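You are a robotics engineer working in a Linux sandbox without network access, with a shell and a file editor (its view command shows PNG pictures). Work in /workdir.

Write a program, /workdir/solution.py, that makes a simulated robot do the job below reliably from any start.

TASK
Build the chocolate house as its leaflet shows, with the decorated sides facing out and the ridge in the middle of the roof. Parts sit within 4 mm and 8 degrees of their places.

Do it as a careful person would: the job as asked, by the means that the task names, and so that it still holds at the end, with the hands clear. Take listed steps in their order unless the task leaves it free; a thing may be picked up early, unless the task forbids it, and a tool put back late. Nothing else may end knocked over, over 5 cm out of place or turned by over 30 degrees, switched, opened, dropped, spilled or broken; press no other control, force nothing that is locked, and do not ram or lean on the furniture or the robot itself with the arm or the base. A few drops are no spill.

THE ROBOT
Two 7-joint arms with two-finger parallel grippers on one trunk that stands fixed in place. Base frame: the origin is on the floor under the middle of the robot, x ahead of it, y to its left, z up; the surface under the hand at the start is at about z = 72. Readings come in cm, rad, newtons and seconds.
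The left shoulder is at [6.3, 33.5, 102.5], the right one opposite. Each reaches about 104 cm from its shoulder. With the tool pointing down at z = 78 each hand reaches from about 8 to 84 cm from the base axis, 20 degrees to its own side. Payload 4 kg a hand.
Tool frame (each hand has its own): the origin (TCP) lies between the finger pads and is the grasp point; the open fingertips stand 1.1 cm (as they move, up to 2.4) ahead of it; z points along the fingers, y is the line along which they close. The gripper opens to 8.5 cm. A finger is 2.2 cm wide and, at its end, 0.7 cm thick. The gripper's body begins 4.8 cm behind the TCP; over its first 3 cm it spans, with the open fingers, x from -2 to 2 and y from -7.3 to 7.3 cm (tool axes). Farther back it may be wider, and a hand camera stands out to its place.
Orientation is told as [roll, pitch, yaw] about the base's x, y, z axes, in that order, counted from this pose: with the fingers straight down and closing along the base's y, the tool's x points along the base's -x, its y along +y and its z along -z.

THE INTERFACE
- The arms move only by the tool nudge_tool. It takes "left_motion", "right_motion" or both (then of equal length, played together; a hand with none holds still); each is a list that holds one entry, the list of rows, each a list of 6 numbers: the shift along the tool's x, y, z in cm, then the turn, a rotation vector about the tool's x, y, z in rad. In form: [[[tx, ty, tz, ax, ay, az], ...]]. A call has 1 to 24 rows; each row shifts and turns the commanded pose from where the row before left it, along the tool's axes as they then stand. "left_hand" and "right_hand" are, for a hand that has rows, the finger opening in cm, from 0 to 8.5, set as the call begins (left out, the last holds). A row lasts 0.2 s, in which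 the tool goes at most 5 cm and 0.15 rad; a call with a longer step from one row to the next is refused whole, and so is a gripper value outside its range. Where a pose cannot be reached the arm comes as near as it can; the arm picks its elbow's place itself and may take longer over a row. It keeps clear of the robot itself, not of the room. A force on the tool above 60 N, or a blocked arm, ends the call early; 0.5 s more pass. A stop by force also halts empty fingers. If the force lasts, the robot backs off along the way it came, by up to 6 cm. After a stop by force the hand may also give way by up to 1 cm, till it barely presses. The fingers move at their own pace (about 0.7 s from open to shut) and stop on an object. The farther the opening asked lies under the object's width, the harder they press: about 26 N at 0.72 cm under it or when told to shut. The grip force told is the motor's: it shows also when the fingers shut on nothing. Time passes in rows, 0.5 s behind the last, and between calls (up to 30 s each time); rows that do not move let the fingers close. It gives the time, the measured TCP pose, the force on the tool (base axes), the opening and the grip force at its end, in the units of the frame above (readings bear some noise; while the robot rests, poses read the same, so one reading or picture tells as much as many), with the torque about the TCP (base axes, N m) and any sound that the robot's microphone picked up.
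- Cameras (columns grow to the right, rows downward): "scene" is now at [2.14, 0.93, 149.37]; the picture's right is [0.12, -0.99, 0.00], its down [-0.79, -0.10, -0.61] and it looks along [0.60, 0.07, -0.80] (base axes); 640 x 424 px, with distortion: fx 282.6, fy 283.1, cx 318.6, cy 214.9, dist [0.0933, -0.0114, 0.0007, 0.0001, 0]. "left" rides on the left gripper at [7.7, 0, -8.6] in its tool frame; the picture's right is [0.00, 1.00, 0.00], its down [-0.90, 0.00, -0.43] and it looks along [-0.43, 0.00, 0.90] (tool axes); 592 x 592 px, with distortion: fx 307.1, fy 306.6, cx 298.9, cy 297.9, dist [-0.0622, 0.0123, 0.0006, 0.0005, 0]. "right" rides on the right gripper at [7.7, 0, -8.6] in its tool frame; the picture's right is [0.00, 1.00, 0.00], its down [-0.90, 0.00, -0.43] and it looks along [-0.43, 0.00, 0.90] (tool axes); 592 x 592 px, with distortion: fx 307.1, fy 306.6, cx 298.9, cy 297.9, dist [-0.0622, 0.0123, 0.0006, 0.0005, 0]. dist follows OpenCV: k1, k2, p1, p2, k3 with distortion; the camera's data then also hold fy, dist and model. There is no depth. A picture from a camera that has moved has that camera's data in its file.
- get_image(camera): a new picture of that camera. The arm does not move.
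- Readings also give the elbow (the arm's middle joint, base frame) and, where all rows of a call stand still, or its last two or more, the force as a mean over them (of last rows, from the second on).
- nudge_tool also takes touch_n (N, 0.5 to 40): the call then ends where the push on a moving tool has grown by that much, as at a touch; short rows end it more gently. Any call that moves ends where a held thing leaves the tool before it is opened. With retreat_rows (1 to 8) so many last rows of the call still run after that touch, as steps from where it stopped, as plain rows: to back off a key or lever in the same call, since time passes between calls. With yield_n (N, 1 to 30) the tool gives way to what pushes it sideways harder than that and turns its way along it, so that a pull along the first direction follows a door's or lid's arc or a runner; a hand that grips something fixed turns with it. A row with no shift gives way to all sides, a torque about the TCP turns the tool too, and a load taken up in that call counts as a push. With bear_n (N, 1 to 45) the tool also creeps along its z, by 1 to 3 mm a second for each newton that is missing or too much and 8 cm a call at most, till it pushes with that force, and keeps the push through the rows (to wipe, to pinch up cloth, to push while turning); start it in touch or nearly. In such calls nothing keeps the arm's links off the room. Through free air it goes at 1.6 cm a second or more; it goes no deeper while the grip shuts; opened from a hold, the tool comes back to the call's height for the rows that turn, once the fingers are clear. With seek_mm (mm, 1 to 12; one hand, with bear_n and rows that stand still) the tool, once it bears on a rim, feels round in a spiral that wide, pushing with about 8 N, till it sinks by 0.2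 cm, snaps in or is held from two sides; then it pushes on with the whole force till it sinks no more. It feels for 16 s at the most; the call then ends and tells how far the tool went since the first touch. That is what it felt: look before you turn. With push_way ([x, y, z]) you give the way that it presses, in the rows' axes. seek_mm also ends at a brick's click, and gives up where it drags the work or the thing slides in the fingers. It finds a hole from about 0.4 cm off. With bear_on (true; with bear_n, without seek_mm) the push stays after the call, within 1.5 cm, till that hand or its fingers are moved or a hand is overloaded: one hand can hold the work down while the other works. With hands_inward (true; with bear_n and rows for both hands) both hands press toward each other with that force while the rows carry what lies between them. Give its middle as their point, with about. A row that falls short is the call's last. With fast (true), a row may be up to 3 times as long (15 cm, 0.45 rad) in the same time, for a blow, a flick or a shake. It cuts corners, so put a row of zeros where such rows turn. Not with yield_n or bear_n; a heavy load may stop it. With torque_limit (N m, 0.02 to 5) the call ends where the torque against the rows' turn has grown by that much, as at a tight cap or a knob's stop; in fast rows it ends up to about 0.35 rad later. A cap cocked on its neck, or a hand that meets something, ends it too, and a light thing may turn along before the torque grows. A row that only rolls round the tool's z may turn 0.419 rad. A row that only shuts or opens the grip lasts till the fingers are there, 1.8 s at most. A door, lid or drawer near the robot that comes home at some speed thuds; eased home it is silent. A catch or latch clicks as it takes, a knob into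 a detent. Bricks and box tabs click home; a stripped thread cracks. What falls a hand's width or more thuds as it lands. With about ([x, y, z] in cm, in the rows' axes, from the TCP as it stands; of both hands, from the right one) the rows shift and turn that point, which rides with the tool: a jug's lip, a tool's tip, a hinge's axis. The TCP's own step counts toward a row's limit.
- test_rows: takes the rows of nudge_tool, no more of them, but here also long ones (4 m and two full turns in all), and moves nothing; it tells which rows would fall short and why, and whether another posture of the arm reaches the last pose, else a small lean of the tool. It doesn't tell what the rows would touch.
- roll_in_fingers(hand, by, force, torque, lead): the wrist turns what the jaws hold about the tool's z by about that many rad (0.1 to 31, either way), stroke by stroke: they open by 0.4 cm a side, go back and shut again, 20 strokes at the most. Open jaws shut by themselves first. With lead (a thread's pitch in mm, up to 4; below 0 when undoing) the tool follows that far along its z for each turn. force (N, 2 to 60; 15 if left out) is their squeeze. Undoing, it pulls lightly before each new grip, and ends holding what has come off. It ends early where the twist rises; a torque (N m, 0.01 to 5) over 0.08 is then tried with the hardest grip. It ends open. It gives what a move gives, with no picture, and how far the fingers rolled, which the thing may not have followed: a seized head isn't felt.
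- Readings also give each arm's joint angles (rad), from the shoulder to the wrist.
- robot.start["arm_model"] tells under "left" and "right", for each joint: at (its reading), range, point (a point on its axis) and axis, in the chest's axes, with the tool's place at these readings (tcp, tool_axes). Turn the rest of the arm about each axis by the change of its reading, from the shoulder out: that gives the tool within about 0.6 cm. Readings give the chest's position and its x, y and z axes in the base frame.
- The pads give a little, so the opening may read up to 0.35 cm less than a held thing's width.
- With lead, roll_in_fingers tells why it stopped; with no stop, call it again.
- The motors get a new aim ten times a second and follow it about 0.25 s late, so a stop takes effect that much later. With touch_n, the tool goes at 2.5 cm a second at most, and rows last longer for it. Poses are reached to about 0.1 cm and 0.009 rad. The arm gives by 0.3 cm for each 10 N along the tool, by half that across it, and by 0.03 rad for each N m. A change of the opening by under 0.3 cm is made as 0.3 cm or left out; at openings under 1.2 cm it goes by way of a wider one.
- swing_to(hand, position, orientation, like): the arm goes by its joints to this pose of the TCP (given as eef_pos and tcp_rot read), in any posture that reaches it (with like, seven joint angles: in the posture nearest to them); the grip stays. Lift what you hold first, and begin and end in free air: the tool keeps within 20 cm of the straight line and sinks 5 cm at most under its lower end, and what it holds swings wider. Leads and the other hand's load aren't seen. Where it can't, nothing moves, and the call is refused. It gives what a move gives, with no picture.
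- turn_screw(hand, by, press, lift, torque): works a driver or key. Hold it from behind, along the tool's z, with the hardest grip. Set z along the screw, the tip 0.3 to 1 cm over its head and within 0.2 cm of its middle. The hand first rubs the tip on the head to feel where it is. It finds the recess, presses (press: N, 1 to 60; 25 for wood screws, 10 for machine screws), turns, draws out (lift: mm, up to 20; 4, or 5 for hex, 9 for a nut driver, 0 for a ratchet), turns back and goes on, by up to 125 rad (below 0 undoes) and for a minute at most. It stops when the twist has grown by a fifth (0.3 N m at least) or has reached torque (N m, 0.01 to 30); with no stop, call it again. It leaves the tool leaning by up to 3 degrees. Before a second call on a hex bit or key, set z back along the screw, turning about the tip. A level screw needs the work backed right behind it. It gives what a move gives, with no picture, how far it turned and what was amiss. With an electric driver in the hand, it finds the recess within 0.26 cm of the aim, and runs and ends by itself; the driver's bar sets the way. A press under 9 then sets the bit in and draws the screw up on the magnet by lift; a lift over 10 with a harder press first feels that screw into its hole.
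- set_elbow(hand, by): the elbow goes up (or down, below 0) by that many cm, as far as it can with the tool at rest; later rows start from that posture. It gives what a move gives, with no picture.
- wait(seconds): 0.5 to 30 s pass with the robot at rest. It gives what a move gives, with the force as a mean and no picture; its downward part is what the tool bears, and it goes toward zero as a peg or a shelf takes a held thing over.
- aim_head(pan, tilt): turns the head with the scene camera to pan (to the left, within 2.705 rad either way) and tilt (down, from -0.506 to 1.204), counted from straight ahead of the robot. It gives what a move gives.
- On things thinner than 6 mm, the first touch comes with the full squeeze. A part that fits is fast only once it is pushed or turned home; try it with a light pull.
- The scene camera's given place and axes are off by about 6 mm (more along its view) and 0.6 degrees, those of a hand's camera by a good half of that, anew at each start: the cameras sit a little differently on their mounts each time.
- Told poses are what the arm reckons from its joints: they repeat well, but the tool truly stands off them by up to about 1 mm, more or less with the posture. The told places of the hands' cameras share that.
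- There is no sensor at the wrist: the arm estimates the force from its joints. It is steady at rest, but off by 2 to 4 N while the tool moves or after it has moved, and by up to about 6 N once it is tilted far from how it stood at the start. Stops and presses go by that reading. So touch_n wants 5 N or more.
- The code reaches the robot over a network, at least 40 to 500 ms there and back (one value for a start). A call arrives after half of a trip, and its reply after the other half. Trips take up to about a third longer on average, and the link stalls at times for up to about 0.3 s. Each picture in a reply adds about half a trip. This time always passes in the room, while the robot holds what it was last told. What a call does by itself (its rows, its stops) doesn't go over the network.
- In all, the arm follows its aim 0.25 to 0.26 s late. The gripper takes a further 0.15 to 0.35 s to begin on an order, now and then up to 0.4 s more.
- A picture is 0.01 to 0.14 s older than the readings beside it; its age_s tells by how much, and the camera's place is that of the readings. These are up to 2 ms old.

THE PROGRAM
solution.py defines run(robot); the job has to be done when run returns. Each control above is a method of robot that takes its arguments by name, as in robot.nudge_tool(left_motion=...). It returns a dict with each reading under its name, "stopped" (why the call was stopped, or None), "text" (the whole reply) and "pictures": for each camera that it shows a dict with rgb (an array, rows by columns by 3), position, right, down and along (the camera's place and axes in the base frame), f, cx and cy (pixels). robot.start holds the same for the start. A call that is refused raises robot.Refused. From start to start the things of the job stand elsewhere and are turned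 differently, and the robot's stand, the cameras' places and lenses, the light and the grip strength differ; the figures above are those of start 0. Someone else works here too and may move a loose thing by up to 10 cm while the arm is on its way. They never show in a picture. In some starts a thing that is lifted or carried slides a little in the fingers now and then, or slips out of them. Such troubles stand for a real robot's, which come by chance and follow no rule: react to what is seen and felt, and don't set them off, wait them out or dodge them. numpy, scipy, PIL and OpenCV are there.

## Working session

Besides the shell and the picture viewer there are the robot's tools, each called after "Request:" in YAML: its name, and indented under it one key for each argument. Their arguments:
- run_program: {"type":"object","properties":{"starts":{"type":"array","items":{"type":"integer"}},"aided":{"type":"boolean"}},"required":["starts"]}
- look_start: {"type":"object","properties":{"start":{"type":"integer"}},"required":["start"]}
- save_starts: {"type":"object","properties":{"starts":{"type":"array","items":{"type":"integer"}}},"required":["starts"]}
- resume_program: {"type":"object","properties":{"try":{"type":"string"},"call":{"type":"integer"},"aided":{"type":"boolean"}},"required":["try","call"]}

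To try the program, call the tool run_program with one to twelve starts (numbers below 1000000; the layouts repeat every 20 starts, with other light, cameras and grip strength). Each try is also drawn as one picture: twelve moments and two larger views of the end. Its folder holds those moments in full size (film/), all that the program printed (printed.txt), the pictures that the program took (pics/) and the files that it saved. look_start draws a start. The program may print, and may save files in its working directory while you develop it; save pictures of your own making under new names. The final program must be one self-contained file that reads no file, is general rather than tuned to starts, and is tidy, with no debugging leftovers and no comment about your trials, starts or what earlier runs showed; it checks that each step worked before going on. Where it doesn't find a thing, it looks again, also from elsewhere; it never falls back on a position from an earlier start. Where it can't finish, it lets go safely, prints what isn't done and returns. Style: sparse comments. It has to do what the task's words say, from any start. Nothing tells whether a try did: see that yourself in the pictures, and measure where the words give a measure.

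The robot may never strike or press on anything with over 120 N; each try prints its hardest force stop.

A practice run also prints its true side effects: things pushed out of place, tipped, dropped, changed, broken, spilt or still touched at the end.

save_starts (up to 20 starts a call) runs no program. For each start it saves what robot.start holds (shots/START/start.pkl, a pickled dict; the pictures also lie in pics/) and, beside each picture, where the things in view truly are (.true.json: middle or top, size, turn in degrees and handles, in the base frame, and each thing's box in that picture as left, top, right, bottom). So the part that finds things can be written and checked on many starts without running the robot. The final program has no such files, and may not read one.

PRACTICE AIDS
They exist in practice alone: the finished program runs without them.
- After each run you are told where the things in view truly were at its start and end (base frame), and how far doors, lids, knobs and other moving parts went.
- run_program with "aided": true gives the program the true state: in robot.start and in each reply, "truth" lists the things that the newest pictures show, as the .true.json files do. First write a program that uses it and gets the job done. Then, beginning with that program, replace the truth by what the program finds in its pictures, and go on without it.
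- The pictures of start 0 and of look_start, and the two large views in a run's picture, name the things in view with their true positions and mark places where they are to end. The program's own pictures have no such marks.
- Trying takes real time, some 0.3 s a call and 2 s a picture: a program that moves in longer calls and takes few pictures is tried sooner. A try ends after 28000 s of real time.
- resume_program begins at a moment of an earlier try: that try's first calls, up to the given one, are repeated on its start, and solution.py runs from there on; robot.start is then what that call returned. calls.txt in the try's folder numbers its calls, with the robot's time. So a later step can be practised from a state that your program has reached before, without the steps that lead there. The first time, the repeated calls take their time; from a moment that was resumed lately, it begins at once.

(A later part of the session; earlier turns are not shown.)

```bash
cd /workdir && sed -n 1,360p src/e_build.py
```

```text
# ---------------------------------------------------------------- getting about

class Robot:
    """The two arms and the things that they know of."""

    def __init__(self, robot):
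        self.robot = robot
        self.arms = left, right = Arm(robot, "left"), Arm(robot, "right")
        left.other, right.other = right, left
        self.things = []
        for name in ("base", "roof holder", "wall holder", "leaflet", "ridge"):
            thing = Thing(name, spot(55, 0, z=TABLE_Z), berth=1.0 * (name == "leaflet"))
            thing.lost = True
            self.things += [thing] + [Thing(part, spot(x, y), thing) for part, x, y in STOCK.get(name, [])]
        self.base = self.things[0]

    def room(self):
        return [t for t in self.things if not t.lost and not t.root.lost]

    def obstacles(self, arm, with_other=True):
        return [t for t in self.room() if t is not arm.held] + [arm.other.hand, *arm.other.links] * with_other

    def travel(self, arm, goal, q, opening=None):
        way = route(arm, goal, q, self.obstacles(arm), opening)
        for mover in (arm.other, arm, arm.other):
            if way is None and self.park(mover):
                way = route(arm, goal, q, self.obstacles(arm), opening)
        if way is None:
            raise Trouble(f"there is no clear way for the {arm.side} arm")
        poses, joints = way
        if not near(arm.pose, poses[0], 0.5, 2) and not arm.move(poses[0], step=2.0):
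            raise Trouble(f"the {arm.side} arm met something")
        if not arm.move(poses[1:], opening=opening):
            raise Trouble(f"the {arm.side} arm met something")
        if not near(arm.pose, poses[-1], 0.8, 3) or (not arm.held and abs(arm.joints - joints).max() > 0.6):
            arm.swing(poses[-1], joints)
        if not near(arm.pose, poses[-1], 0.8, 3):
            raise Trouble(f"the {arm.side} arm fell short")
        if not near(poses[-1], goal, 0.1, 1):
            self.creep(arm, goal)

    def approach(self, arm, T, q, opening=None, height=0.0):
        """Travels to free air near the pose."""
        others = self.obstacles(arm, arm.other.held is not None)
        for goal, joints in exits(arm, T, arm.solve(T, q)[0][0], others, 2.5, opening, height):
            return self.travel(arm, goal, joints, opening)
        raise Trouble(f"the {arm.side} hand cannot get to its work")

    def creep(self, arm, poses):
        start = arm.pose
        if not arm.move(poses, step=0.5, touch_n=9):
            arm.move(between(arm.pose, start, int(apart(arm.pose, start)[0] / 2) + 1)[0], step=0.5)
            raise Trouble(f"the {arm.side} hand touched something")

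    def park(self, arm):
        """Takes the arm out to its side, with a part no farther than the table goes; returns whether it moved."""
        goal, q = arm.parked, arm.PARKED
        if arm.held:
            goal = frame(arm.pose[:3, :3], (self.base.middle[0] - 8, self.base.middle[1] + 18 * arm.outward, TABLE_Z + 22))
            q = arm.solve(goal, arm.joints)[0][0]
        way = None if near(arm.pose, goal, 3, 10) else route(arm, goal, q, self.obstacles(arm))
        return way is not None and arm.move(way[0][0], step=2.0) and arm.move(way[0][1:])

    def clear_view(self):
        for arm in self.arms + self.arms[:1]:
            if not arm.held:
                self.park(arm)

    def watch(self, arm, ghost, merit, elevations, keep_off=(), aside=-99):
        """Brings the arm's camera to where it would see most of the ghost, weighing directions by their merit.
        Its wrist stays so far to its own side. Returns whether there was such a place."""
        target = apply(ghost.pose, ghost.shape.centre * (1, 1, 0.5))
        obstacles = self.obstacles(arm) + list(keep_off)
        scene = [t for t in self.obstacles(arm.other, False) if not near(t.pose, ghost.pose, 0.1, 1)] + [*keep_off[:1], ghost]

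        def worth(T, q, cost):
            way = apply(T, arm.camera[:3, 3]) - target
            return merit(unit(way)) / norm(way) / (1 + 0.15 * cost + 0.05 * norm(q - arm.joints))

        def seen(T):
            camera = copy(arm.lens)
            camera.told, camera.bodies = T @ arm.camera, [(gripper(8.5), T)]
            return 5 + len(Edges(camera, [ghost], scene).pixels)

        def free(T, q, _):
            bodies = arm.bodies(T, q, 8.5)
            return ((apply(T, -20 * Z) - target)[1] * arm.outward > aside
                    and clearance(bodies, [], 10) >= 10 and clearance(bodies, obstacles, 4) >= 4)

        views = sorted(viewpoints(arm, target, (27, 34, 41), elevations), key=lambda view: -worth(*view))
        views = [(arm.pose, arm.joints, -1)] * (arm.width > 8) + views
        best = [(seen(T) * worth(T, q, cost), T, q) for T, q, cost in islice((v for v in views if free(*v)), 60)]
        for _, T, q in sorted(best, key=lambda b: -b[0])[:6]:
            if T is not arm.pose and route(arm, T, q, self.obstacles(arm), 8.5):
                self.travel(arm, T, q, 8.5)
            if near(arm.pose, T, 1, 4):
                return True
        return False


# ---------------------------------------------------------------- finding and measuring

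def level(node):
    """Puts a board's model flat on the table."""
    T = node.local
    node.local = spot(T[0, 3], T[1, 3], np.degrees(np.arctan2(T[1, 0], T[0, 0])),
                      TABLE_Z - (node.shape.low[2] if node.shape else 0))


def enough(thing):
    """The share of a thing's edges that has to show; those of the pale leaflet are faint."""
    return 0.45 if thing.name == "leaflet" else 0.6


class Surveyor(Robot):
    """Keeps the models of the things where the things are."""

    def __init__(self, robot):
        super().__init__(robot)
        self.head = Thing("mount", np.eye(4))
        self.seen, self.outset = set(), None

    def overview(self, pan=0.05):
        self.robot.aim_head(pan=pan, tilt=0.92)
        return Picture(self.robot.get_image(camera="scene")["pictures"]["scene"], self.head, self.arms[0].both())

    def locate(self, thing, pictures, reach):
        """Searches the pictures for a thing within reach of where it was, and puts its model at the likeliest pose.
        Returns the share of its edges that show there."""
        group = [t for t in self.things if t.rides_on(thing) and (t is thing or not t.lost)]
        scene = [t for t in self.room() if t not in group]
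        boards = [t for t in scene if t.name in ("base", *STOCK)]
        part, was = thing.name in PINCHES, thing.pose
        dropped = part and thing in self.seen
        step = 1.2 if part else 2.5
        places = thing.middle[:2] + list(product(np.arange(-(reach // step), reach // step + 1) * step, repeat=2))
        places = np.c_[places, np.full(len(places), TABLE_Z)]
        for board in boards * dropped:
            places[(abs(apply(inv(board.pose), places)) < board.shape.high)[:, :2].all(1), 2] = board.pose[2, 3]
        moves = np.tile(np.eye(4), (len(places), 1, 1))
        moves[:, :3, 3] = places
        yaws = range(-165, 0, 15) if thing.name == "leaflet" else range(0, 360, 15)
        groups = [moves @ turn("z", yaw) @ T for T in postures(thing.shape, dropped) for yaw in yaws]
        sway = spread((0.6, 0.6, 0.5), (9, 9, 6)) if dropped else spread((step / 2, step / 2, 0), (0, 0, 6))
        views, bodies = [Colours(p, scene) for p in pictures], [(t.shape, inv(was) @ t.pose) for t in group]
        rests = [was, *niches(thing, self.base, scene)] if dropped else []
        if dropped and self.outset:
            views[0].discount(self.outset)
        found = scan(views, bodies, groups + [T[None] for T in rests], sway)

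        def judge(T):
            self.place(thing, T)
            free = {thing: spread(0.4, 5)} if dropped else {thing.root: spread((0.5, 0.5, 0), (0, 0, 2))}
            edges = share(fit(pictures, group, scene + group, free, list(free)))
            lifted = raised(thing.pose, 0.5 + TAB * (thing.pose[2, 2] > 0.9))
            if dropped and len(pictures) > 1 and clearance([(thing.shape, lifted)], boards, 0.1) <= 0:
                edges /= 2
            score = rating(views, bodies, thing.pose) * edges ** 2
            return (score, edges, thing.pose) if score > 0 else (0, 0, was)

        likely = [T for score, T in found[:6] if score > max(0, 0.6 * found[0][0])]
        likely += [T for T in rests if near(raised(T, (was - T)[2, 3]), was, 3, 30)]
        best = max([(0, 0, was)] + [judge(T) for T in likely], key=first)
        if dropped and best[0]:
            best = max([best] + [judge(best[2] @ flipped(thing.name, axis)) for axis in "xyz"], key=first)
        self.place(thing, best[2])
        return best[1]

    def place(self, thing, pose):
        if thing.name in PINCHES:
            thing.set_down(pose)
        else:
            thing.local = pose

    def find(self, thing):
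        """Looks for a lost thing with the head, then with a hand from one side after another.
        A part that has fallen must show in three pictures of a hand."""
        fallen = thing.name in PINCHES and thing in self.seen
        was = raised(thing.pose, fallen * min(0, TABLE_Z + 4 - thing.middle[2]))
        for pan, reach in ((0.05, 22), (0.25, 8), (-0.15, 48)) if thing in self.seen else ((0.05, 48), (-0.15, 48)):
            self.clear_view()
            self.place(thing, was)
            edges, pictures = self.locate(thing, [self.overview(pan)], reach), []
            for looks_left in range(5, -1, -1):
                if edges > enough(thing) and len(pictures) >= 3 * fallen:
                    thing.lost = False
                    self.seen.update(t for t in self.things if t.rides_on(thing))
                    return self.settle(thing, pictures, was) if fallen else None
                if edges < 0.4:
                    self.place(thing, was)
                if looks_left:
                    pictures = pictures[-2:] + self.look_at(thing, pictures)
                    edges = self.locate(thing, pictures, 5 if edges > 0.5 else 16) if pictures else 0
        self.place(thing, was)
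        raise Stuck(f"the {thing.name} is not to be found")

    def look_at(self, thing, earlier):
        """A picture of the thing by the nearer free hand, from another side than the earlier ones."""
        def merit(direction):
            fresh = min([norm(direction - unit(p.pose[:3, 3] - thing.middle)) for p in earlier] + [0.8])
            return fresh ** 2 * (1.5 - (thing.name == "tree") * direction @ thing.pose[:3, 2])

        for arm in sorted(self.arms, key=lambda arm: abs(arm.points[1, 1] - thing.middle[1])):
            if not arm.held and self.watch(arm, Thing(thing.name, thing.pose), merit, (45, 60, 75)):
                return [arm.picture()]
        return []

    def settle(self, part, pictures, was):
        """Refines the pose of a fallen part, a tree's by the corners of its trunk, and rests it on what is under it.
        A slab's ends look alike; they are taken to have changed their way least."""
        if part.name == "roof slab":
            if not grooves_in_front(pictures, part, self.room()):
                part.set_down(part.pose @ flipped(part.name, "z"))
            if part.pose[:3, 0] @ was[:3, 0] < 0:
                part.set_down(part.pose @ flipped(part.name, "y"))
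        start, best = part.pose, (-1, None)
        for spin in range(0, 90, 9) if part.name == "tree" else [0]:
            part.set_down(start @ turn("z", spin))
            hits = fit(pictures, [part], self.room(), {part: spread(0.2, 3)})[part][0]
            best = max(best, (hits, part.pose), key=first)
        others = [t for t in self.room() if t is not part]
        clear = [height for height in np.arange(-0.3, 0.35, 0.04)
                 if clearance([(part.shape, raised(best[1], height + 0.04))], others, 0.1) > 0.02]
        part.set_down(raised(best[1], clear[0] if clear and clear[0] > -0.3 else 0))

    def measure(self, pictures, board, reach, depth=0.12):
        """Fits the board with all on it, as the first picture's arm reckons; raises Trouble if it has moved."""
        things = [t for t in self.room() if t.rides_on(board)]
        level(board)
        free = {board: spread((reach, reach, depth), (0.25, 0.25, 4 * reach))}
        free.update((p.slack, spread(0.2, 0.35)) for p in pictures[1:])
        start, was, fits = [node.local for node in free], board.local, []
        for searching in (False, True):
            for picture, node, local in zip(pictures, free, start):
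                node.local = local
                if searching:
                    fit([picture], things, self.room(), {node: free[node]}, [node], (5, 3))
            found = fit(pictures, things, self.room(), free)
            fits.append((share(found) - 0.01 * searching, [node.local for node in free]))
        edges, locals_ = max(fits, key=first)
        for node, local in zip(free, locals_):
            node.local = local
        if edges < 0.68 and board.shape:
            fitted, board.local = board.local, was
            again = self.locate(board, pictures, 13)
            if again < edges + 0.1:
                board.local = fitted
            edges = max(edges, again)
        if edges < 0.5:
            board.local, (board if board.shape else things[0]).lost = was, True
            raise Trouble(f"the {things[0].name} is not where it was")
        if not near(board.local, was, 2.2, 8):
            raise Trouble(f"the {things[0].name} has moved")

    def review(self, picture=None):
        """Checks with the head whether anything stands elsewhere now."""
        if not picture:
            self.clear_view()
            picture = self.overview()
        for root in {t.root: None for t in self.room() if t.root.name != "hand"}:
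            things, was = [t for t in self.room() if t.rides_on(root)], root.local
            found = fit([picture], things, self.room(), {root: spread((0.7, 0.7, 0), (0, 0, 2))}, [root])
            if share(found) < enough(root) - 0.05:
                root.local = was
                (root if root.shape else things[0]).lost = sum(total for _, total in found.values()) > 40

    def calibrate(self, arm):
        """Finds how the hand's camera sits on its mount, from pictures of the base with the wrist rolled."""
        centre = self.base.pose[:3, 3]
        ahead = unit(unit((centre - arm.points[1]) * (1, 1, 0)) * 0.4 - Z)
        across = unit(np.cross(ahead, Z))
        T = frame(np.array([np.cross(across, ahead), across, ahead]).T, centre - 19 * ahead)
        T = min((T, T @ turn("z", 180)), key=lambda T: abs(arm.solve(T)[0][0, 6]))
        pictures, seen_from = [], []
        for roll in (-75, 0, 75):
            goal = T @ turn("z", roll)
            self.travel(arm, goal, arm.solve(goal)[0][0], 8.5)
            pictures.append(arm.picture())
            if len(pictures) == 1:
                self.locate(self.base, pictures, 6)
            self.measure(pictures[-1:], self.base, 0.6, 0.7)
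            seen_from.append(inv(self.base.pose) @ pictures[-1].pose)
        spreads = np.r_[spread((0.4, 0.4, 0.6), 0.5), spread((2, 2, 0.06), (0.3, 0.3, 5))]
        level(self.base)

        def errors(x):
            mount, base = twist(x[:6] * spreads[:6]), self.base.pose @ twist(x[6:] * spreads[6:])
            return np.concatenate([x] + [untwist(inv(p.told @ mount) @ base @ S) / spread(0.04, 0.1)
                                         for p, S in zip(pictures, seen_from)])

        result = least_squares(errors, np.zeros(12))
        if abs(result.fun).max() > 7:
            raise Trouble(f"the pictures of the {arm.side} hand disagree")
        arm.mount.local = twist(result.x[:6] * spreads[:6])
        self.base.local = self.base.local @ twist(result.x[6:] * spreads[6:])
        arm.calibrated = True
        self.park(arm)

    def calibrate_head(self):
        """Corrects the head camera's pose by the base, which the hands have measured, and the other things with it."""
        picture = self.overview()
        before = picture.pose
        if share(fit([picture], [self.base], self.room(), {self.head: spread(0.6, 0.7)}, [self.head])) < 0.6:
            self.head.local = np.eye(4)
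        correction = picture.pose @ inv(before)
        for root in {t.root for t in self.room()} - {self.base}:
            root.local = correction @ root.local
            level(root)
        self.review(picture)
        self.outset = Colours(picture, self.room())

    def check_hold(self, arm, pictures):
        """Measures how the part lies in the fingers; returns whether it has slid. It can hang askew once the pads
        hold only a plate's rim, or a narrower place than they took."""
        pads = arm.held.parent
        was = pads.local

        def unsteady():
            if arm.grip.width > 1:
                return arm.width < arm.grip.width - 0.4
            P = apply(arm.load[1], arm.held.shape.points)
            return P[abs(P[:, 0]) < 1.1, 2].min(initial=9) > fingertip(arm.grip.width) - 1.1

        def attempt(askew):
            aside, tilt = (0.15, 3) if askew else (0.05, 0.05)
            close, *wide = (spread((by, aside, by), (tilt, degrees, 0.05 if arm.held.name == "tree" else tilt))
                            for by, degrees in ((0.07, 0.8), (0.3, 2), (0.7, 7), (0.5, 25)))
            pads.local = was
            return refit(pictures, arm.held, pads, self.room(), close, wide), pads.local

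        fits = [(0.35, was), attempt(unsteady())]
        if fits[1][0] < 0.55 and arm.grip.width < 1:
            agrees, local = attempt(True)
            fits.append((agrees * unsteady() - 0.1, local))
        pads.local = max(fits, key=first)[1]
        return not near(was, pads.local, 0.3, 3)


# ---------------------------------------------------------------- building

def sits(part, pose, rest):
    """Whether the part at that pose is as near to rest as the task asks. A tree's spin doesn't show."""
    if pose is None:
        return False
    distance, degrees = apart(pose @ shift(*part.shape.centre), rest @ shift(*part.shape.centre))
    if part.name == "tree":
        degrees = np.degrees(norm(pose[:3, 2] - rest[:3, 2]))
    return distance < (0.28 if part.name == "ridge" else 0.4) and degrees < 6


class Builder(Surveyor):
    # Offsets (along, across, degrees) at which a part is offered to its slot. A tree can spin unseen in the fingers.
    OFFERS = [(0, 0, 0), (0.16, 0, 0), (-0.16, 0, 0), (0, 0.13, 0), (0, -0.13, 0), (0, 0, 0), (0.3, 0, 0), (-0.3, 0, 0)]
    SPINS = [(0, 0, 0), (0, 0, 0), (0, 0, 4), (0, 0, -4), *OFFERS[1:5], (0, 0, 8), (0, 0, -8)]

    def __init__(self, robot):
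        super().__init__(robot)
        self.built = {}
```

```bash
cd /workdir && sed -n 360,704p src/e_build.py
```

```text
    def take(self, plan):
        arm, part, grip = plan.arm, plan.part, plan.grip
        giver = arm.other if plan.meeting else None

        def tool():
            return part.pose @ turn("x", plan.lean) @ grip.pose

        def look(reach):
            pictures = [giver.picture(), arm.picture()] if giver else [arm.picture()]
            if giver:
                self.check_hold(giver, pictures)
            else:
                self.measure(pictures, part.root, reach)
            return pictures

        def close_in(poses):
            try:
                self.creep(arm, poses)
            except Trouble:
                part.lost |= not giver
                raise

        if giver:
            self.travel(giver, *plan.meeting)
        elif (part.middle - arm.other.pose[:3, 3])[1] * arm.outward < 12:
            self.park(arm.other)
        part.tried += [tool()[:3, 2]] * part.loose
        opening = min(8.5, round(grip.opening + 0.25 * abs(plan.lean), 1))
        self.approach(arm, tool() @ grip.away, plan.pick_q, opening, 0 if giver else 8)
        if plan.seat and not giver:
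            self.post_watcher(plan)
        aside = self.leaning(part, grip, look(0.6))
        if aside:
            arm.set_fingers(min(8.5, round(opening + 2.2 * aside, 1)))
        arm.move(between(arm.pose, tool() @ grip.away, 2)[0], step=2.0)
        close_in([tool() @ grip.away] + [tool()] * (not part.loose and not giver))
        if part.loose or giver:
            look(0.35)
            close_in([tool() @ grip.away, tool()])
        elif not aside:
            look(0.25)
        if not near(arm.pose, tool(), 1.0, 5):
            raise Trouble(f"the {part.name} has moved")
        if not near(arm.pose, tool(), 0.2, 1.2):
            arm.move(tool(), step=0.5)
        arm.set_fingers(0.0)
        if abs(arm.width - grip.width) > 0.35:
            self.release(arm, grip)
            part.lost = not giver
            raise Trouble(f"the fingers missed the {part.name}")
        up = Z if part.loose else part.pose[:3, 2] - np.radians(plan.lean) * part.pose[:3, 1]
        part.local = part.local @ turn("x", plan.lean)
        if giver:
            giver.let_go()
        self.clasp(arm, part, grip)
        if giver:
            self.release(giver, giver.grip)
        else:
            arm.move(shift(*1.5 * up) @ arm.pose, step=0.6)

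    def leaning(self, part, grip, pictures):
        """How far a part in a holder leans toward a finger, if that matters. Closing fingers set it upright."""
        seen = self.seen_at(part, pictures) if part.root.name in STOCK else None
        aside = 0.0 if seen is None else abs((inv(part.pose @ grip.pose) @ seen @ grip.pose)[1, 3])
        return float(aside) if aside > 0.3 else 0.0

    def clasp(self, arm, part, grip):
        """The part rides with the hand from now on, squared by the pads."""
        pads = Thing("pads", shift(z=fingertip(grip.width) - 1.2), arm.hand)
        ideal = inv(grip.pose)
        off = untwist(inv(pads.pose) @ part.pose @ inv(ideal) @ pads.local) * (1, 0, 1, 0, 1, 0)
        part.parent, part.local = pads, twist(off) @ inv(pads.local) @ ideal
        arm.held, arm.grip, part.tried, part.pushed = part, grip, [], np.zeros(3)

    def release(self, arm, grip):
        if arm.held:
            arm.let_go()
        arm.set_fingers(grip.opening)
        arm.move(arm.pose @ grip.away, step=0.6)

    def post_watcher(self, plan):
        """Brings the other hand's camera to where it will see the part over its seat."""
        arm = plan.arm
        end = plan.seat.hover @ (inv(arm.load[1]) if arm.held else plan.grip.pose)
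        poses, joints = sweep(arm, arm.pose, arm.joints, raised(end, 6), plan.put_q)
        keep_off = [ghost for T, q in [(end, plan.put_q), *zip(poses[::-5], joints[::-5])]
                    for ghost in ghosts(arm.bodies(T, q, plan.grip.opening))]
        plan.watched = self.watch(arm.other, Thing(plan.part.name, plan.seat.hover),
                                  lambda direction: 0.1 + min(0.7, abs(direction @ end[:3, 1])), (25, 36, 47), keep_off, 14)
        if not plan.watched:
            self.park(arm.other)

    def put(self, plan):
        arm, part, seat = plan.arm, plan.part, plan.seat

        def tool(pose):
            return pose @ inv(part.pose) @ arm.pose

        def look(reach):
            pictures = [arm.picture(), arm.other.picture() if plan.watched else self.overview()]
            self.measure(pictures, seat.board, reach)
            return pictures

        def check_grip(reach):
            if self.check_hold(arm, look(reach)) and Plan(arm, part, [seat], self.room()).cost == np.inf:
                raise Trouble(f"the {part.name} has slid in the fingers")

        def home():
            sunk = apply(part.pose, part.shape.centre)[2] - apply(seat.pose, part.shape.centre)[2] < 0.35
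            return sunk and (part.name == "tree" or near(part.pose, seat.pose, 0.6, 4.5))

        def lower(offset):
            arm.move(tool(raised(seat.pose, 0.0 if seat.slotted else 0.08) @ offset), step=0.2, touch_n=6)
            return home()

        def insert(offset):
            """A part that meets the slot's rim can give way in the fingers unfelt; that must still show once it is lifted."""
            above, hold = arm.pose, part.parent.local
            if not lower(offset):
                return False
            self.check_hold(arm, look(0.25))
            if home():
                return True
            arm.move(above, step=0.5)
            part.parent.local = hold
            return not self.check_hold(arm, look(0.25)) and lower(offset)

        def offer(offset):
            for _ in range(3):
                check_grip(0.25)
                close = near(part.pose, seat.hover @ offset, 0.3, 1.5)
                arm.move(tool(seat.hover @ offset), step=0.5)
                if close:
                    break
            above, inside = arm.pose, False
            try:
                inside = insert(offset)
            finally:
                if not inside:
                    arm.move(above, step=0.5)
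            return inside

        post = arm.other.pose
        if plan.watched:
            self.measure([arm.other.picture()], seat.board, 0.3)
        self.approach(arm, tool(seat.entry), plan.put_q, height=2.5)
        if not plan.watched or not near(arm.other.pose, post, 1, 4):
            self.post_watcher(plan)
        check_grip(0.6)
        self.creep(arm, [tool(seat.entry), tool(seat.hover)])
        if not any(offer(spot(*offset)) for offset in (self.SPINS if part.name == "tree" else self.OFFERS)):
            if part.name == "tree":
                part.local = part.local @ turn("z", 18)
            raise Trouble(f"the {part.name} does not go in")
        self.release(arm, arm.grip)
        self.lodge(part, seat)
        self.check_seated([part], look(0.25))

    def seen_at(self, part, pictures):
        """Where the pictures show the part; None if not near where it should be."""
        local = part.local
        agrees = refit(pictures, part, part, self.room(), spread(0.06, 1), [spread(0.25, 3), spread(0.5, 8)])
        pose, part.local = part.pose, local
        return pose if agrees > 0.35 else None

    def check_seated(self, parts, pictures):
        """Counts a part as lost if it seems out of place in the pictures, and then in new ones that are aimed at it."""
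        for part in [part for part in parts if not sits(part, self.seen_at(part, pictures), part.pose)]:
            pose = self.seen_at(part, self.close_look(part) or pictures)
            if not sits(part, pose, part.pose):
                self.built = {place: t for place, t in self.built.items() if t is not part}
                part.set_down(part.pose if pose is None else pose)
                part.lost = True
        for part in parts:
            if part.lost:
                raise Trouble(f"the {part.name} does not sit right")

    def close_look(self, thing):
        self.clear_view()
        pictures = self.look_at(thing, [])
        pictures += self.look_at(thing, pictures)
        if pictures:
            self.measure(pictures, thing.root, 0.6)
        return pictures

    def make_room(self, part):
        """Pushes a fallen part, or what is in the way, aside; the part has to be looked for anew then."""
        push = best_push(self.arms, part, self.room(), self.outset)
        try:
            if push:
                self.shove(push)
        finally:
            part.lost = True

    def shove(self, push):
        arm, thing = push.arm, push.thing
        self.park(arm.other)
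        self.approach(arm, thing.pose @ push.path[0], push.q, 0.0, 5)
        if thing.loose:
            self.measure([arm.picture()], thing.root, 0.4)
        above, start, *_, end, _ = thing.pose @ push.path
        self.creep(arm, [above, start])
        arm.move(end, step=0.3, touch_n=10)
        self.place(thing, shift(*(arm.pose - end)[:2, 3]) @ push.result)
        thing.pushed = unit(push.step)
        for board in push.boards:
            board.leeway -= norm(push.step)
        back = shift(*-0.5 * thing.pushed) @ arm.pose
        arm.move([back, back @ shift(z=-3)], step=0.5)
        self.review()

    def adopt(self, part):
        """A part that has been found anew may sit in its place in the house, or in a holder's slot."""
        choices = [seat for place in self.open_places() if PLACES[place][0] == part.name for seat in seats(self.base, place)]
        for seat in choices + spare_seats(part, self.room()):
            if part.loose and sits(part, part.pose, seat.board.pose @ seat.rest):
                self.lodge(part, seat)

    def lodge(self, part, seat):
        part.parent, part.local = seat.board, seat.rest
        if seat.place is not None:
            self.built[seat.place] = part

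    def best_plan(self, arms, part, choices):
        return min((Plan(arm, part, choices, self.room()) for arm in arms), key=lambda plan: plan.cost)

    def plan_for(self, arms, part, choices):
        """The best plan to get the part to one of the seats, if need be by way of a holder's slot."""
        plan = self.best_plan(arms, part, choices)
        if plan.cost < 8:
            return plan
        others = [t for t in self.room() if t is not part]
        stages = spare_seats(part, self.room())
        for seat in stages:
            seat.cost += min(Plan(arm, Thing(part.name, seat.rest, seat.board), choices, others).cost for arm in self.arms)
        return self.best_plan(arms, part, choices + [seat for seat in stages if seat.cost < np.inf])

    def retrieval(self, parts, choices):
        """The plan for one of the like parts that lies loose, or else for one that stands in its way."""
        for part in (t for t in parts if t.loose):
            plan = self.plan_for(self.arms, part, choices)
            if plan.cost >= 25:
                plan = self.best_plan(self.arms, part, [])
            if plan.cost < np.inf:
                return plan
        free = [seat for seat in choices if gap(part.shape, [seat.pose, seat.entry], part.shape, part.pose, 1) >= 1]
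        twins = [self.best_plan(self.arms, t, free) for t in parts if free and not t.loose and beside(part, t)]
        return min([plan, *twins], key=lambda plan: plan.cost)

    def choose(self, places):
        """The plan for the next part of a step. A part that is held or has fallen goes first; one that is held
        out of turn goes back into a holder."""
        parts = [t for t in self.room() if t.name == PLACES[places[0]][0] and t not in self.built.values()]
        choices = [seat for place in places for seat in seats(self.base, place)]
        for arm in self.arms:
            if arm.held:
                choices = [seat for place in places for seat in seats(self.base, place, (0, -3.5, 3.5))]
                if arm.held not in parts:
                    choices = spare_seats(arm.held, self.room())
                plan = self.plan_for([arm], arm.held, choices)
                return plan if plan.cost < 25 else self.plan_for([arm.other], arm.held, choices)
        if any(part.loose for part in parts):
            return self.retrieval(parts, choices)
        plans = {(i, k): self.best_plan(self.arms, part, seats(self.base, place))
                 for i, part in enumerate(parts) for k, place in enumerate(places)}

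        def total(key):
            rest = plans.get((1 - key[0], 1 - key[1]))
            return plans[key].cost + (0.9 * min(rest.cost, 50) if rest else 0)

        plan = plans[min(plans, key=total)]
        return plan if plan.cost < np.inf else min((self.plan_for(self.arms, t, choices) for t in parts), key=lambda p: p.cost)

    def open_places(self):
        return [place for place in range(len(PLACES)) if place not in self.built]

    def advance(self):
        """Does the next thing that is needed; returns whether the house is finished."""
        for thing in sorted(self.things, key=lambda t: -t.middle[2] if t.name in PINCHES else -np.inf):
            if thing.lost:
                self.find(thing)
                self.adopt(thing)
        if not all(arm.calibrated for arm in self.arms):
            for arm in self.arms:
                if not arm.calibrated:
                    self.calibrate(arm)
            self.calibrate_head()
        places = self.open_places()
        if not places:
            self.inspect()
            return True
        plan = self.choose([place for place in places if PLACES[place][0] == PLACES[places[0]][0]])
        if plan.cost == np.inf:
            if plan.part.loose:
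                self.make_room(plan.part)
            raise Trouble(f"there is no grip for the {plan.part.name}")
        if not plan.arm.held:
            self.take(plan)
        if plan.seat:
            self.put(plan)
        return False

    def inspect(self):
        pictures = self.close_look(self.base)
        if pictures:
            self.check_seated(list(self.built.values()), pictures)

    def build(self):
        tries, trouble = Counter(), None
        while True:
            stage = len(self.built)
            tries[stage] += 1
            if tries[stage] > 16:
                raise Stuck(trouble or "no try brought it further")
            try:
                if trouble and tries[stage] % 3 == 0:
                    self.review()
                if trouble and tries[stage] % 5 == 0 and not any(thing.lost for thing in self.things):
                    self.inspect()
                if self.advance():
                    return
            except Trouble as cause:
                trouble = cause

    def stand_down(self):
        """Lowers what a hand still holds till it rests, lets it go, and takes the hands away."""
        for arm in self.arms:
            with suppress(Trouble):
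                if arm.held:
                    height = apply(arm.held.pose, arm.held.shape.corners)[:, 2].min() - TABLE_Z
                    arm.move(raised(arm.pose, -height), step=0.4, touch_n=6)
                    self.release(arm, arm.grip)
        self.clear_view()


def run(robot):
    builder = Builder(robot)
    try:
        builder.build()
    except (Stuck, robot.Refused) as cause:
        missing = [PLACES[place][0] for place in builder.open_places()]
        print(f"Not finished: {cause}. Not in place: {', '.join(missing) or 'none that is known'}.")
    finally:
        builder.stand_down()
```

```bash
cd /workdir && cat src/b_vision.py
```

```text
# ---------------------------------------------------------------- seeing

# The colours of each material where it faces up and where it stands upright or lies in shadow.
LIT, SHADED = np.array([
    [(200, 155, 68), (135, 98, 28)], [(52, 29, 15), (38, 18, 2)], [(125, 78, 42), (70, 36, 2)],
    [(128, 80, 45), (68, 36, 2)], [(50, 26, 5), (35, 18, 2)], [(195, 160, 55), (125, 95, 15)],
    [(168, 137, 98), (105, 70, 16)], [(222, 214, 188), (105, 88, 55)], [(88, 113, 20), (62, 72, 8)],
    [(205, 115, 130), (110, 40, 35)], [(215, 185, 105), (125, 97, 40)], [(205, 202, 192), (150, 143, 125)],
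    [(18, 16, 12), (22, 17, 8)], [(100, 100, 100), (100, 100, 100)]], float).swapaxes(0, 1)
GAMMA = 1.3


def shaded(material, normal):
    return SHADED[material] + (LIT - SHADED)[material] * np.clip(normal[..., 2:], 0, 1)


class Picture:
    """A picture with its camera, and the robot's (shape, pose) bodies as they stood for it.
    Mount and slack are the corrections of the camera's told pose."""

    def __init__(self, data, mount=None, bodies=()):
        self.bodies = bodies
        self.rgb = np.asarray(data["rgb"], np.float32)
        self.focal = np.array([data["f"], data.get("fy", data["f"])])
        self.centre = np.array([data["cx"], data["cy"]])
        self.dist = np.array(data.get("dist", [0] * 5), float)
        axes = Rot.from_matrix(np.array([data["right"], data["down"], data["along"]]).T).as_matrix()
        self.told = frame(axes, data["position"])
        self.mount = mount or Thing("mount", np.eye(4))
        self.slack = Thing("slack", np.eye(4))

    @property
    def pose(self):
        return self.told @ self.mount.local @ self.slack.local

    def project(self, P):
        T = self.pose
        C = (P - T[:3, 3]) @ T[:3, :3]
        x, y = np.moveaxis(np.clip(C[..., :2] / np.maximum(C[..., 2:], 1e-3), -1.6, 1.6), -1, 0)
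        k1, k2, p1, p2, k3 = self.dist
        r = x * x + y * y
        g = 1 + r * (k1 + r * (k2 + r * k3))
        return np.stack([x * g + 2 * p1 * x * y + p2 * (r + 2 * x * x),
                         y * g + p1 * (r + 2 * y * y) + 2 * p2 * x * y], -1) * self.focal + self.centre

    def rays(self, pixels):
        xy = cv2.undistortPoints(((pixels - self.centre) / self.focal).reshape(-1, 1, 2), np.eye(3), self.dist)[:, 0]
        return unit(np.c_[xy, np.ones(len(xy))] @ self.pose[:3, :3].T)

    def meets(self, scene, rays):
        return trace([*((t.shape, t.pose) for t in scene), *self.bodies], self.pose[:3, 3], rays)

    def shows(self, pixels, margin=3):
        return ((pixels > margin) & (pixels < np.array(self.rgb.shape[1::-1]) - 1 - margin)).all(-1)

    def sample(self, pixels):
        return cv2.remap(self.rgb, pixels.astype(np.float32), None, cv2.INTER_CUBIC, borderMode=cv2.BORDER_REPLICATE)


class Edges:
    """The points of the things' outlines that a picture should show, and how well each offset across them fits."""

    STEP = 0.25

    def __init__(self, picture, things, scene):
        self.picture, self.things = picture, things
        self.local = np.vstack([t.shape.points for t in things])
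        self.which = np.repeat(np.arange(len(things)), [len(t.shape.points) for t in things])
        P = self.points()
        pixels = picture.project(P)
        along = picture.project(P + 0.01 * np.vstack([t.shape.tangents @ t.pose[:3, :3].T for t in things])) - pixels
        eye = picture.pose[:3, 3]
        distance = norm(P - eye, axis=1)
        self.normal = unit(along)[:, ::-1] * (1, -1)
        keep = picture.shows(pixels, 5) & (norm(along, axis=1) * distance > 0.003 * picture.focal[0])
        keep[0] |= not keep.any()
        pixels, distance = pixels[keep], distance[keep]
        self.select(keep)
        probes = pixels + np.array([-1.0, 1.0, -5.0, 5.0])[:, None, None] * self.normal
        index, depth, material, normal = (a.reshape(4, -1, *a.shape[1:]) for a in picture.meets(scene, picture.rays(probes)))
        own = np.array([scene.index(t) for t in things])[self.which]
        on_edge = ((index[:2] == own) & (abs(depth[:2] - distance) < 0.15 + 0.012 * distance)).any(0)
        colour = shaded(material, normal)
        contrast = colour[1] - colour[0]
        keep = (on_edge & (depth[:2].min(0) > distance - 0.3 - 0.02 * distance) & (material < ROBOT).all(0)
                & (material[0] != material[1]) & picture.shows(pixels, 5))
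        self.select(keep)
        self.pixels, self.contrast = pixels[keep], unit(contrast[keep])

    def select(self, keep):
        self.local, self.which, self.normal = self.local[keep], self.which[keep], self.normal[keep]

    def points(self):
        T = np.array([t.pose for t in self.things])[self.which]
        return np.einsum("nij,nj->ni", T[:, :3, :3], self.local) + T[:, :3, 3]

    def offsets(self):
        return ((self.picture.project(self.points()) - self.pixels) * self.normal).sum(1)

    def strength(self, reach):
        """The colour step per pixel at the offsets -reach..reach, counted as far as it goes the expected way."""
        if not len(self.pixels):
            return np.zeros((0, round(2 * reach / self.STEP) + 1))
        s = np.arange(-reach - 2, reach + 2.01, self.STEP)
        line = self.pixels[:, None] + s[:, None] * self.normal[:, None]
        side = self.normal[:, None, ::-1] * (1, -1)
        profile = sum(self.picture.sample(line + k * side) for k in (-1, 0, 1)) / 3
        light = (np.maximum(profile, 0) / 255) ** GAMMA
        step = gaussian_filter1d(light, 0.6 / self.STEP, axis=1, order=1)[:, 8:-8] / self.STEP
        agree = (unit(np.gradient(profile, axis=1)[:, 8:-8]) * self.contrast[:, None]).sum(2)
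        level = np.maximum(light.mean((1, 2)), 0.003) ** (1 / GAMMA)
        slope = 255 / GAMMA * level ** (1 - GAMMA) / (0.5 + 1.3 * level)
        return norm(step, axis=2) * np.clip(0.6 + 0.6 * agree, 0.1, 1) * slope[:, None]

    def measure(self, reach):
        """The offset of the best edge near each point, and its strength."""
        S = self.strength(reach)
        peak = np.zeros_like(S)
        peak[:, 1:-1] = S[:, 1:-1] * (S[:, 1:-1] >= S[:, :-2]) * (S[:, 1:-1] > S[:, 2:])
        s = np.linspace(-reach, reach, S.shape[1])
        k = (peak / (1 + (1.5 * s / reach) ** 2)).argmax(1).clip(1, len(s) - 2)
        i = np.arange(len(k))
        a, b, c = S[i, k - 1], S[i, k], S[i, k + 1]
        return s[k] + self.STEP * np.clip((a - c) / (2 * (a - 2 * b + c) - 1e-9), -1, 1), peak[i, k]


def spread(xyz, degrees):
    return np.r_[np.broadcast_to(xyz, 3), np.radians(np.broadcast_to(degrees, 3))] + 1e-6


def fit(pictures, things, scene, free, search=None, reaches=(5, 3, 2, 2)):
    """Moves the free nodes (node: spread of its pose) till the things' edges lie on those in the pictures.
    Returns, for each thing, the share of its edge points that were found, and their number."""
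    nodes, start = list(free), [n.local for n in free]
    sigma = np.concatenate([free[n] for n in nodes])

    def set_to(x):
        for k, node in enumerate(nodes):
            node.local = start[k] @ twist((x * sigma)[6 * k:6 * k + 6])

    def linearise(x):
        set_to(x)
        edges = [Edges(p, things, scene) for p in pictures]
        J = np.zeros((sum(len(e.pixels) for e in edges), len(x)))
        for k in np.nonzero(sigma > 2e-6)[0]:
            set_to(x + 0.01 * np.eye(len(x))[k])
            J[:, k] = np.concatenate([e.offsets() for e in edges]) / 0.01
        set_to(x)
        return edges, J

    x = np.zeros(len(sigma))
    if search:
        edges, J = linearise(x)
        x = coarse_search(edges, J, np.repeat([n in search for n in nodes], 6))
    for reach in reaches:
        edges, J = linearise(x)
        offset, strength = (np.concatenate(a) for a in zip(*[e.measure(reach) for e in edges]))
        trust = np.clip((strength - 2) / 10, 0, 1) / 0.6 ** 2
        step = np.zeros(len(x))
        for scale in (reach / 2, reach / 3, reach / 4, reach / 4, reach / 5):
            w = trust / (1 + ((offset - J @ step) / scale) ** 2) ** 2
            step = np.linalg.solve((J.T * w) @ J + np.eye(len(x)), (J.T * w) @ offset - x)
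        x = x + step
    set_to(x)
    found = (abs(offset - J @ step) < 1.0) & (strength > 3)
    which = np.concatenate([e.which for e in edges])
    return {t: (found[which == k].sum(), (which == k).sum()) for k, t in enumerate(things)}


def share(found):
    hits, total = np.sum(list(found.values()), 0)
    return hits / (total + 8)


def agreement(pictures, part, scene, expected):
    """How well the pictures bear out the part's pose, from 0 to 1. Half of it is the share of its edge points found,
    out of at least so many, half the share of those that tell about the motion that is borne out least."""
    rows, found = [], []
    for picture in pictures:
        edges = Edges(picture, [part], scene)
        P = edges.points()
        slope = np.stack([((picture.project(P + 0.01 * a) - edges.pixels) * edges.normal).sum(1) for a in (X, Y, Z)], 1)
        allowed = np.clip(8 * norm(slope, axis=1), 1, 2)
        rows.append(10 * np.c_[slope, np.cross(P - part.middle, slope) / 3] / allowed[:, None])
        offset, strength = edges.measure(3)
        found.append((abs(offset) < allowed) & (strength > 3))
    J, found = np.vstack(rows), np.concatenate(found)
    weakest = eigh((J.T * found) @ J + 1.2 * np.eye(6), J.T @ J + 2 * np.eye(6), eigvals_only=True)[0]
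    return ((found.sum() + 5) / (max(len(found), expected) + 10) + weakest) / 2


def refit(pictures, part, node, scene, close, wide):
    """Fits the part by moving the node that carries it: within the close spread, unless a search within one of the
    wide ones agrees clearly better, in edges and in colours. Returns the agreement."""
    slacks = {p.slack: spread(0.07, 0) for p in pictures[1:]}
    start, best, views = {n: n.local for n in (node, *slacks)}, None, []
    expected = 0.9 * sum(len(Edges(p, [part], scene).pixels) for p in pictures)
    afar = [(shift(x, 0, z), wide[0]) for z in (1.0, 2.0, 0, -1.0) for x in (0, -1.0, 1.0) if x or z]
    for k, (offset, reach) in enumerate([(np.eye(4), reach) for reach in (close, *wide)] + afar):
        if k and best[1] > (0.78 if k <= len(wide) else 0.55):
            break
        node.local = node.local @ offset
        if k:
            fit(pictures, [part], scene, {node: reach}, [node], (5,))
        fit(pictures, [part], scene, {node: np.maximum(close, reach / 3), **slacks}, None, (3, 2, 2))
        agrees = agreement(pictures, part, scene, expected)
        value = agrees - (k > 0) * max(0.08, 0.5 - expected / 60) - 0.08 * (k > len(wide))
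        if not k:
            nearest = part.pose
        elif value > best[0] - 0.1 and not near(part.pose, nearest, 0.1, 1.5):
            views = views or [Colours(p, [t for t in scene if t is not part]) for p in pictures]
            new, old = (rating(views, [(part.shape, np.eye(4))], T) for T in (part.pose, nearest))
            value += np.clip((new - old) / (max(abs(new), abs(old)) + 1), -1, 0.15)
        if not k or value > best[0]:
            best = value, agrees, node.local
        for n in start:
            n.local = start[n]
    node.local = best[2]
    return best[1]


def coarse_search(edges, J, active):
    """The linearised pose change, within about three spreads, that puts most points on edges."""
    if not len(J):
        return np.zeros(J.shape[1])
    reach = int(np.clip(3 * np.percentile(norm(J[:, active], axis=1), 90), 6, 60))
    S = np.vstack([e.strength(reach) for e in edges])
    pick = np.linspace(0, len(J) - 1, min(len(J), 400)).astype(int)
    S, J = (S / (S + 10))[pick], J[pick]
    rng = np.random.default_rng(0)
    tries, width, blur = np.zeros((1, J.shape[1])), 1.4, reach / 10
    for count in (4000, 1500, 1500, 1000, 1000, 600):
        field = gaussian_filter1d(S, max(blur, 0.7) / Edges.STEP, axis=1)
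        field = np.pad(field - field.mean(1, keepdims=True), ((0, 0), (1, 1)))
        tries = np.vstack([tries, tries[rng.integers(len(tries), size=count)]
                           + rng.normal(size=(count, J.shape[1])) * width * active])
        k = np.rint((tries @ J.T + reach) / Edges.STEP + 1).astype(int).clip(0, field.shape[1] - 1)
        score = field[np.arange(len(J)), k].mean(1) - 0.001 * (tries ** 2).sum(1)
        tries = tries[np.argsort(-score)[:max(5, count // 100)]]
        width, blur = min(width * 0.55, 0.4), blur * 0.6
    return tries[0]


def grooves_in_front(pictures, slab, scene):
    """Whether the pictures show the slab's grooves on its model's front, and a smooth middle on its back."""
    x, z = np.meshgrid(np.add.outer((-2, 0, 2), np.linspace(-0.7, 0.7, 15)), np.linspace(0, 5.3, 18))
    vote = 0
    for picture in pictures:
        eye = picture.pose[:3, 3]
        facing = unit(apply(inv(slab.pose), eye) - slab.shape.centre)[1]
        P = apply(slab.pose, np.stack([x, np.full_like(x, 0.3 * np.sign(facing)), z], -1))
        pixels = picture.project(P)
        seen = (picture.meets(scene, picture.rays(pixels))[0].reshape(x.shape) == scene.index(slab)) & picture.shows(pixels)
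        light = np.log(picture.sample(pixels).clip(0).mean(2) + 15).reshape(18, 3, 15)
        dips = light - np.linspace(light[..., 0], light[..., -1], 15, axis=-1)
        for k, rows in enumerate(seen.reshape(18, 3, 15).all(2).T):
            if rows.sum() > 3:
                vote -= facing * rows.mean() * np.clip(np.log(np.ptp(np.median(dips[rows, k], 0)) / 0.09 + 1e-6), -1, 1)
    return vote >= 0


def tone(rgb):
    """Brightness and two hues of the colours, in units of their usual scatter."""
    r, g, b = np.moveaxis(np.log(np.maximum(rgb, 0) + 20), -1, 0)
    return np.stack([(r + g) / 0.36, (r - g) / 0.045, (g - b) / 0.17], -1)


def likelihood(tones, material, normal):
    """How likely the tones are for the material, which may lie in shadow, mirror the lamps or be too dark for the camera."""
    shadow, total = 0.3 * (tone(LIT) - tone(SHADED))[material], 0
    stretch = 1 + (shadow ** 2).sum(-1)
    for weight, gloss in ((0.04, 0), (0.015, 0.012), (0.01, 0.04), (0.012, -0.002)):
        off = tones - tone(255 * ((shaded(material, normal) / 255) ** 2.2 + gloss).clip(0) ** (1 / 2.2))
        total = total + weight / (1 + ((off ** 2).sum(-1) - (off * shadow).sum(-1) ** 2 / stretch) / 5) ** 4
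    return total / np.sqrt(stretch)


class Colours:
    """Tells how much better a picture's colours fit the scene with one more thing in it."""

    def __init__(self, picture, scene):
        self.picture, self.eye = picture, picture.pose[:3, 3]
        rgb = cv2.GaussianBlur(picture.rgb, (0, 0), 0.7)
        rows, columns = np.indices(rgb.shape[:2])
        grid = np.stack([columns, rows], -1)[::3, ::3] + 1.0
        _, self.depth, material, normal = (a.reshape(*grid.shape[:2], *a.shape[1:])[rows // 3, columns // 3]
                                           for a in picture.meets(scene, picture.rays(grid)))
        self.bare = material == TABLE
        table = self.bare & (norm((tone(rgb) - tone(LIT[TABLE])) / (3.5, 2, 2), axis=-1) < 1)
        if table.sum() > 200:
            rgb = rgb * (LIT[TABLE] / np.median(rgb[table], 0))[[0, 1, 1]]
        self.tones = tone(rgb)
        cells = tuple(np.moveaxis((self.tones - self.tones.min((0, 1))).astype(int), -1, 0))
        counts = np.zeros([c.max() + 1 for c in cells])
        np.add.at(counts, cells, 1 / rows.size)
        glare = self.bare * np.clip((rgb[..., 1] - 195) / 30, 0, 1)
        self.foreign = self.bare & ~table & (glare < 0.5)
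        self.plain = (0.3 * gaussian_filter(counts, 0.7)[cells] + 0.0005 + 0.02 * glare + 0.015 * (material == PAPER)
                      + 0.7 * likelihood(self.tones, material, normal) * (material < ROBOT))
        self.gains, self.known = np.zeros((len(LIT), 3, *rows.shape), np.float32), set()

    def strange(self, P):
        """Whether clutter or the floor shows under the points, in place of the table or the known things."""
        pixels = np.rint(self.picture.project(P * (1, 1, 0) + TABLE_Z * Z)).astype(int)
        return not self.picture.shows(pixels).all() or self.foreign[pixels[:, 1], pixels[:, 0]].mean() > 0.2

    def discount(self, earlier):
        """Explains away the clutter that an earlier view from the same place shows alike."""
        if near(self.picture.told, earlier.picture.told, 0.3, 0.3):
            self.plain += 0.1 * (earlier.bare & (norm(self.tones - earlier.tones, axis=-1) < 1))

    def scorer(self, bodies, pose, count):
        """A function that rates poses, near the given one, of the (shape, local pose) bodies."""
        corners = np.vstack([apply(pose @ T, shape.corners) for shape, T in bodies]) - self.eye
        ahead = unit(corners.mean(0))
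        axes = np.linalg.svd(corners - np.outer(corners @ ahead, ahead), False)[2][:2]
        flat = corners @ axes.T / np.maximum(corners @ ahead, 3)[:, None]
        cell = np.sqrt(np.ptp(flat, axis=0).prod() / count)
        grid = np.stack(np.meshgrid(*(np.arange(a + cell / 2, b + cell / 2, cell) for a, b in zip(flat.min(0), flat.max(0)))), -1)
        rays = unit(ahead + grid.reshape(-1, 2) @ axes)
        hits = trace([(shape, pose @ T) for shape, T in bodies], self.eye, rays)
        rays, _, depth, material, normal = (a[hits[0] >= 0] for a in (rays, *hits))
        points, facing = apply(inv(pose), self.eye + rays * depth[:, None]), normal @ pose[:3, :3]
        area = (cell * depth) ** 2 / np.maximum(0.15, -(rays * normal).sum(1))
        for kind, up in product(set(material) - self.known, range(3)):
            self.gains[kind, up] = np.log(0.12 + 0.88 * likelihood(self.tones, kind, up / 2 * Z) / self.plain).clip(None, 2.5)
        self.known.update(material)

        def score(poses):
            turned = poses[:, :3, :3].transpose(0, 2, 1)
            P, N = points @ turned + poses[:, None, :3, 3], facing @ turned
            pixels, distance = self.picture.project(P), norm(P - self.eye, axis=2)
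            shown = self.picture.shows(pixels, 0)
            at = tuple(np.moveaxis(np.rint(pixels * shown[..., None]).astype(int)[..., ::-1], -1, 0))
            weight = area * np.maximum(0, ((self.eye - P) * N).sum(2)) / distance * (shown & (distance < self.depth[at] + 0.6))
            gain = self.gains[(material, np.rint(2 * N[..., 2].clip(0, 1)).astype(int), *at)]
            return (weight * gain * ((self.eye[2] - TABLE_Z) / distance) ** 2).sum(1)

        return score


def rating(views, bodies, pose):
    return sum(view.scorer(bodies, pose, 2500)(pose[None])[0] for view in views)


def scan(views, bodies, groups, sway):
    """The poses at which the bodies best explain the colours, with their scores. The search begins with the groups
    of like-turned poses and then lets the best of them sway by about so much."""
    def rate(pose, count):
        scorers = [view.scorer(bodies, pose, count) for view in views]
        return lambda poses: sum(score(poses) for score in scorers)

    found = []
    for poses in groups:
        scores = rate(poses[len(poses) // 2], 120)(poses)
        found += [(scores[k], poses[k]) for k in np.argsort(-scores)[:12]]
    centre, best, rng = bodies[0][0].centre, [], np.random.default_rng(0)
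    for _, T in sorted(found, key=lambda f: -f[0]):
        if len(best) < 10 and not any(near(T @ shift(*centre), B @ shift(*centre), 4, 40) for B in best):
            best.append(T)
    found = []
    for T in best:
        for count, width in ((300, 1), (300, 0.7), (800, 0.4), (1500, 0.2)):
            score = rate(T, count)
            for _ in range(3):
                pivot = shift(*apply(T, centre))
                tries = np.array([T] + [pivot @ twist(v) @ inv(pivot) @ T for v in rng.normal(size=(40, 6)) * sway * width])
                scores = score(tries)
                T = tries[scores.argmax()]
        found.append((scores.max(), T))
    return sorted(found, key=lambda f: -f[0])
```

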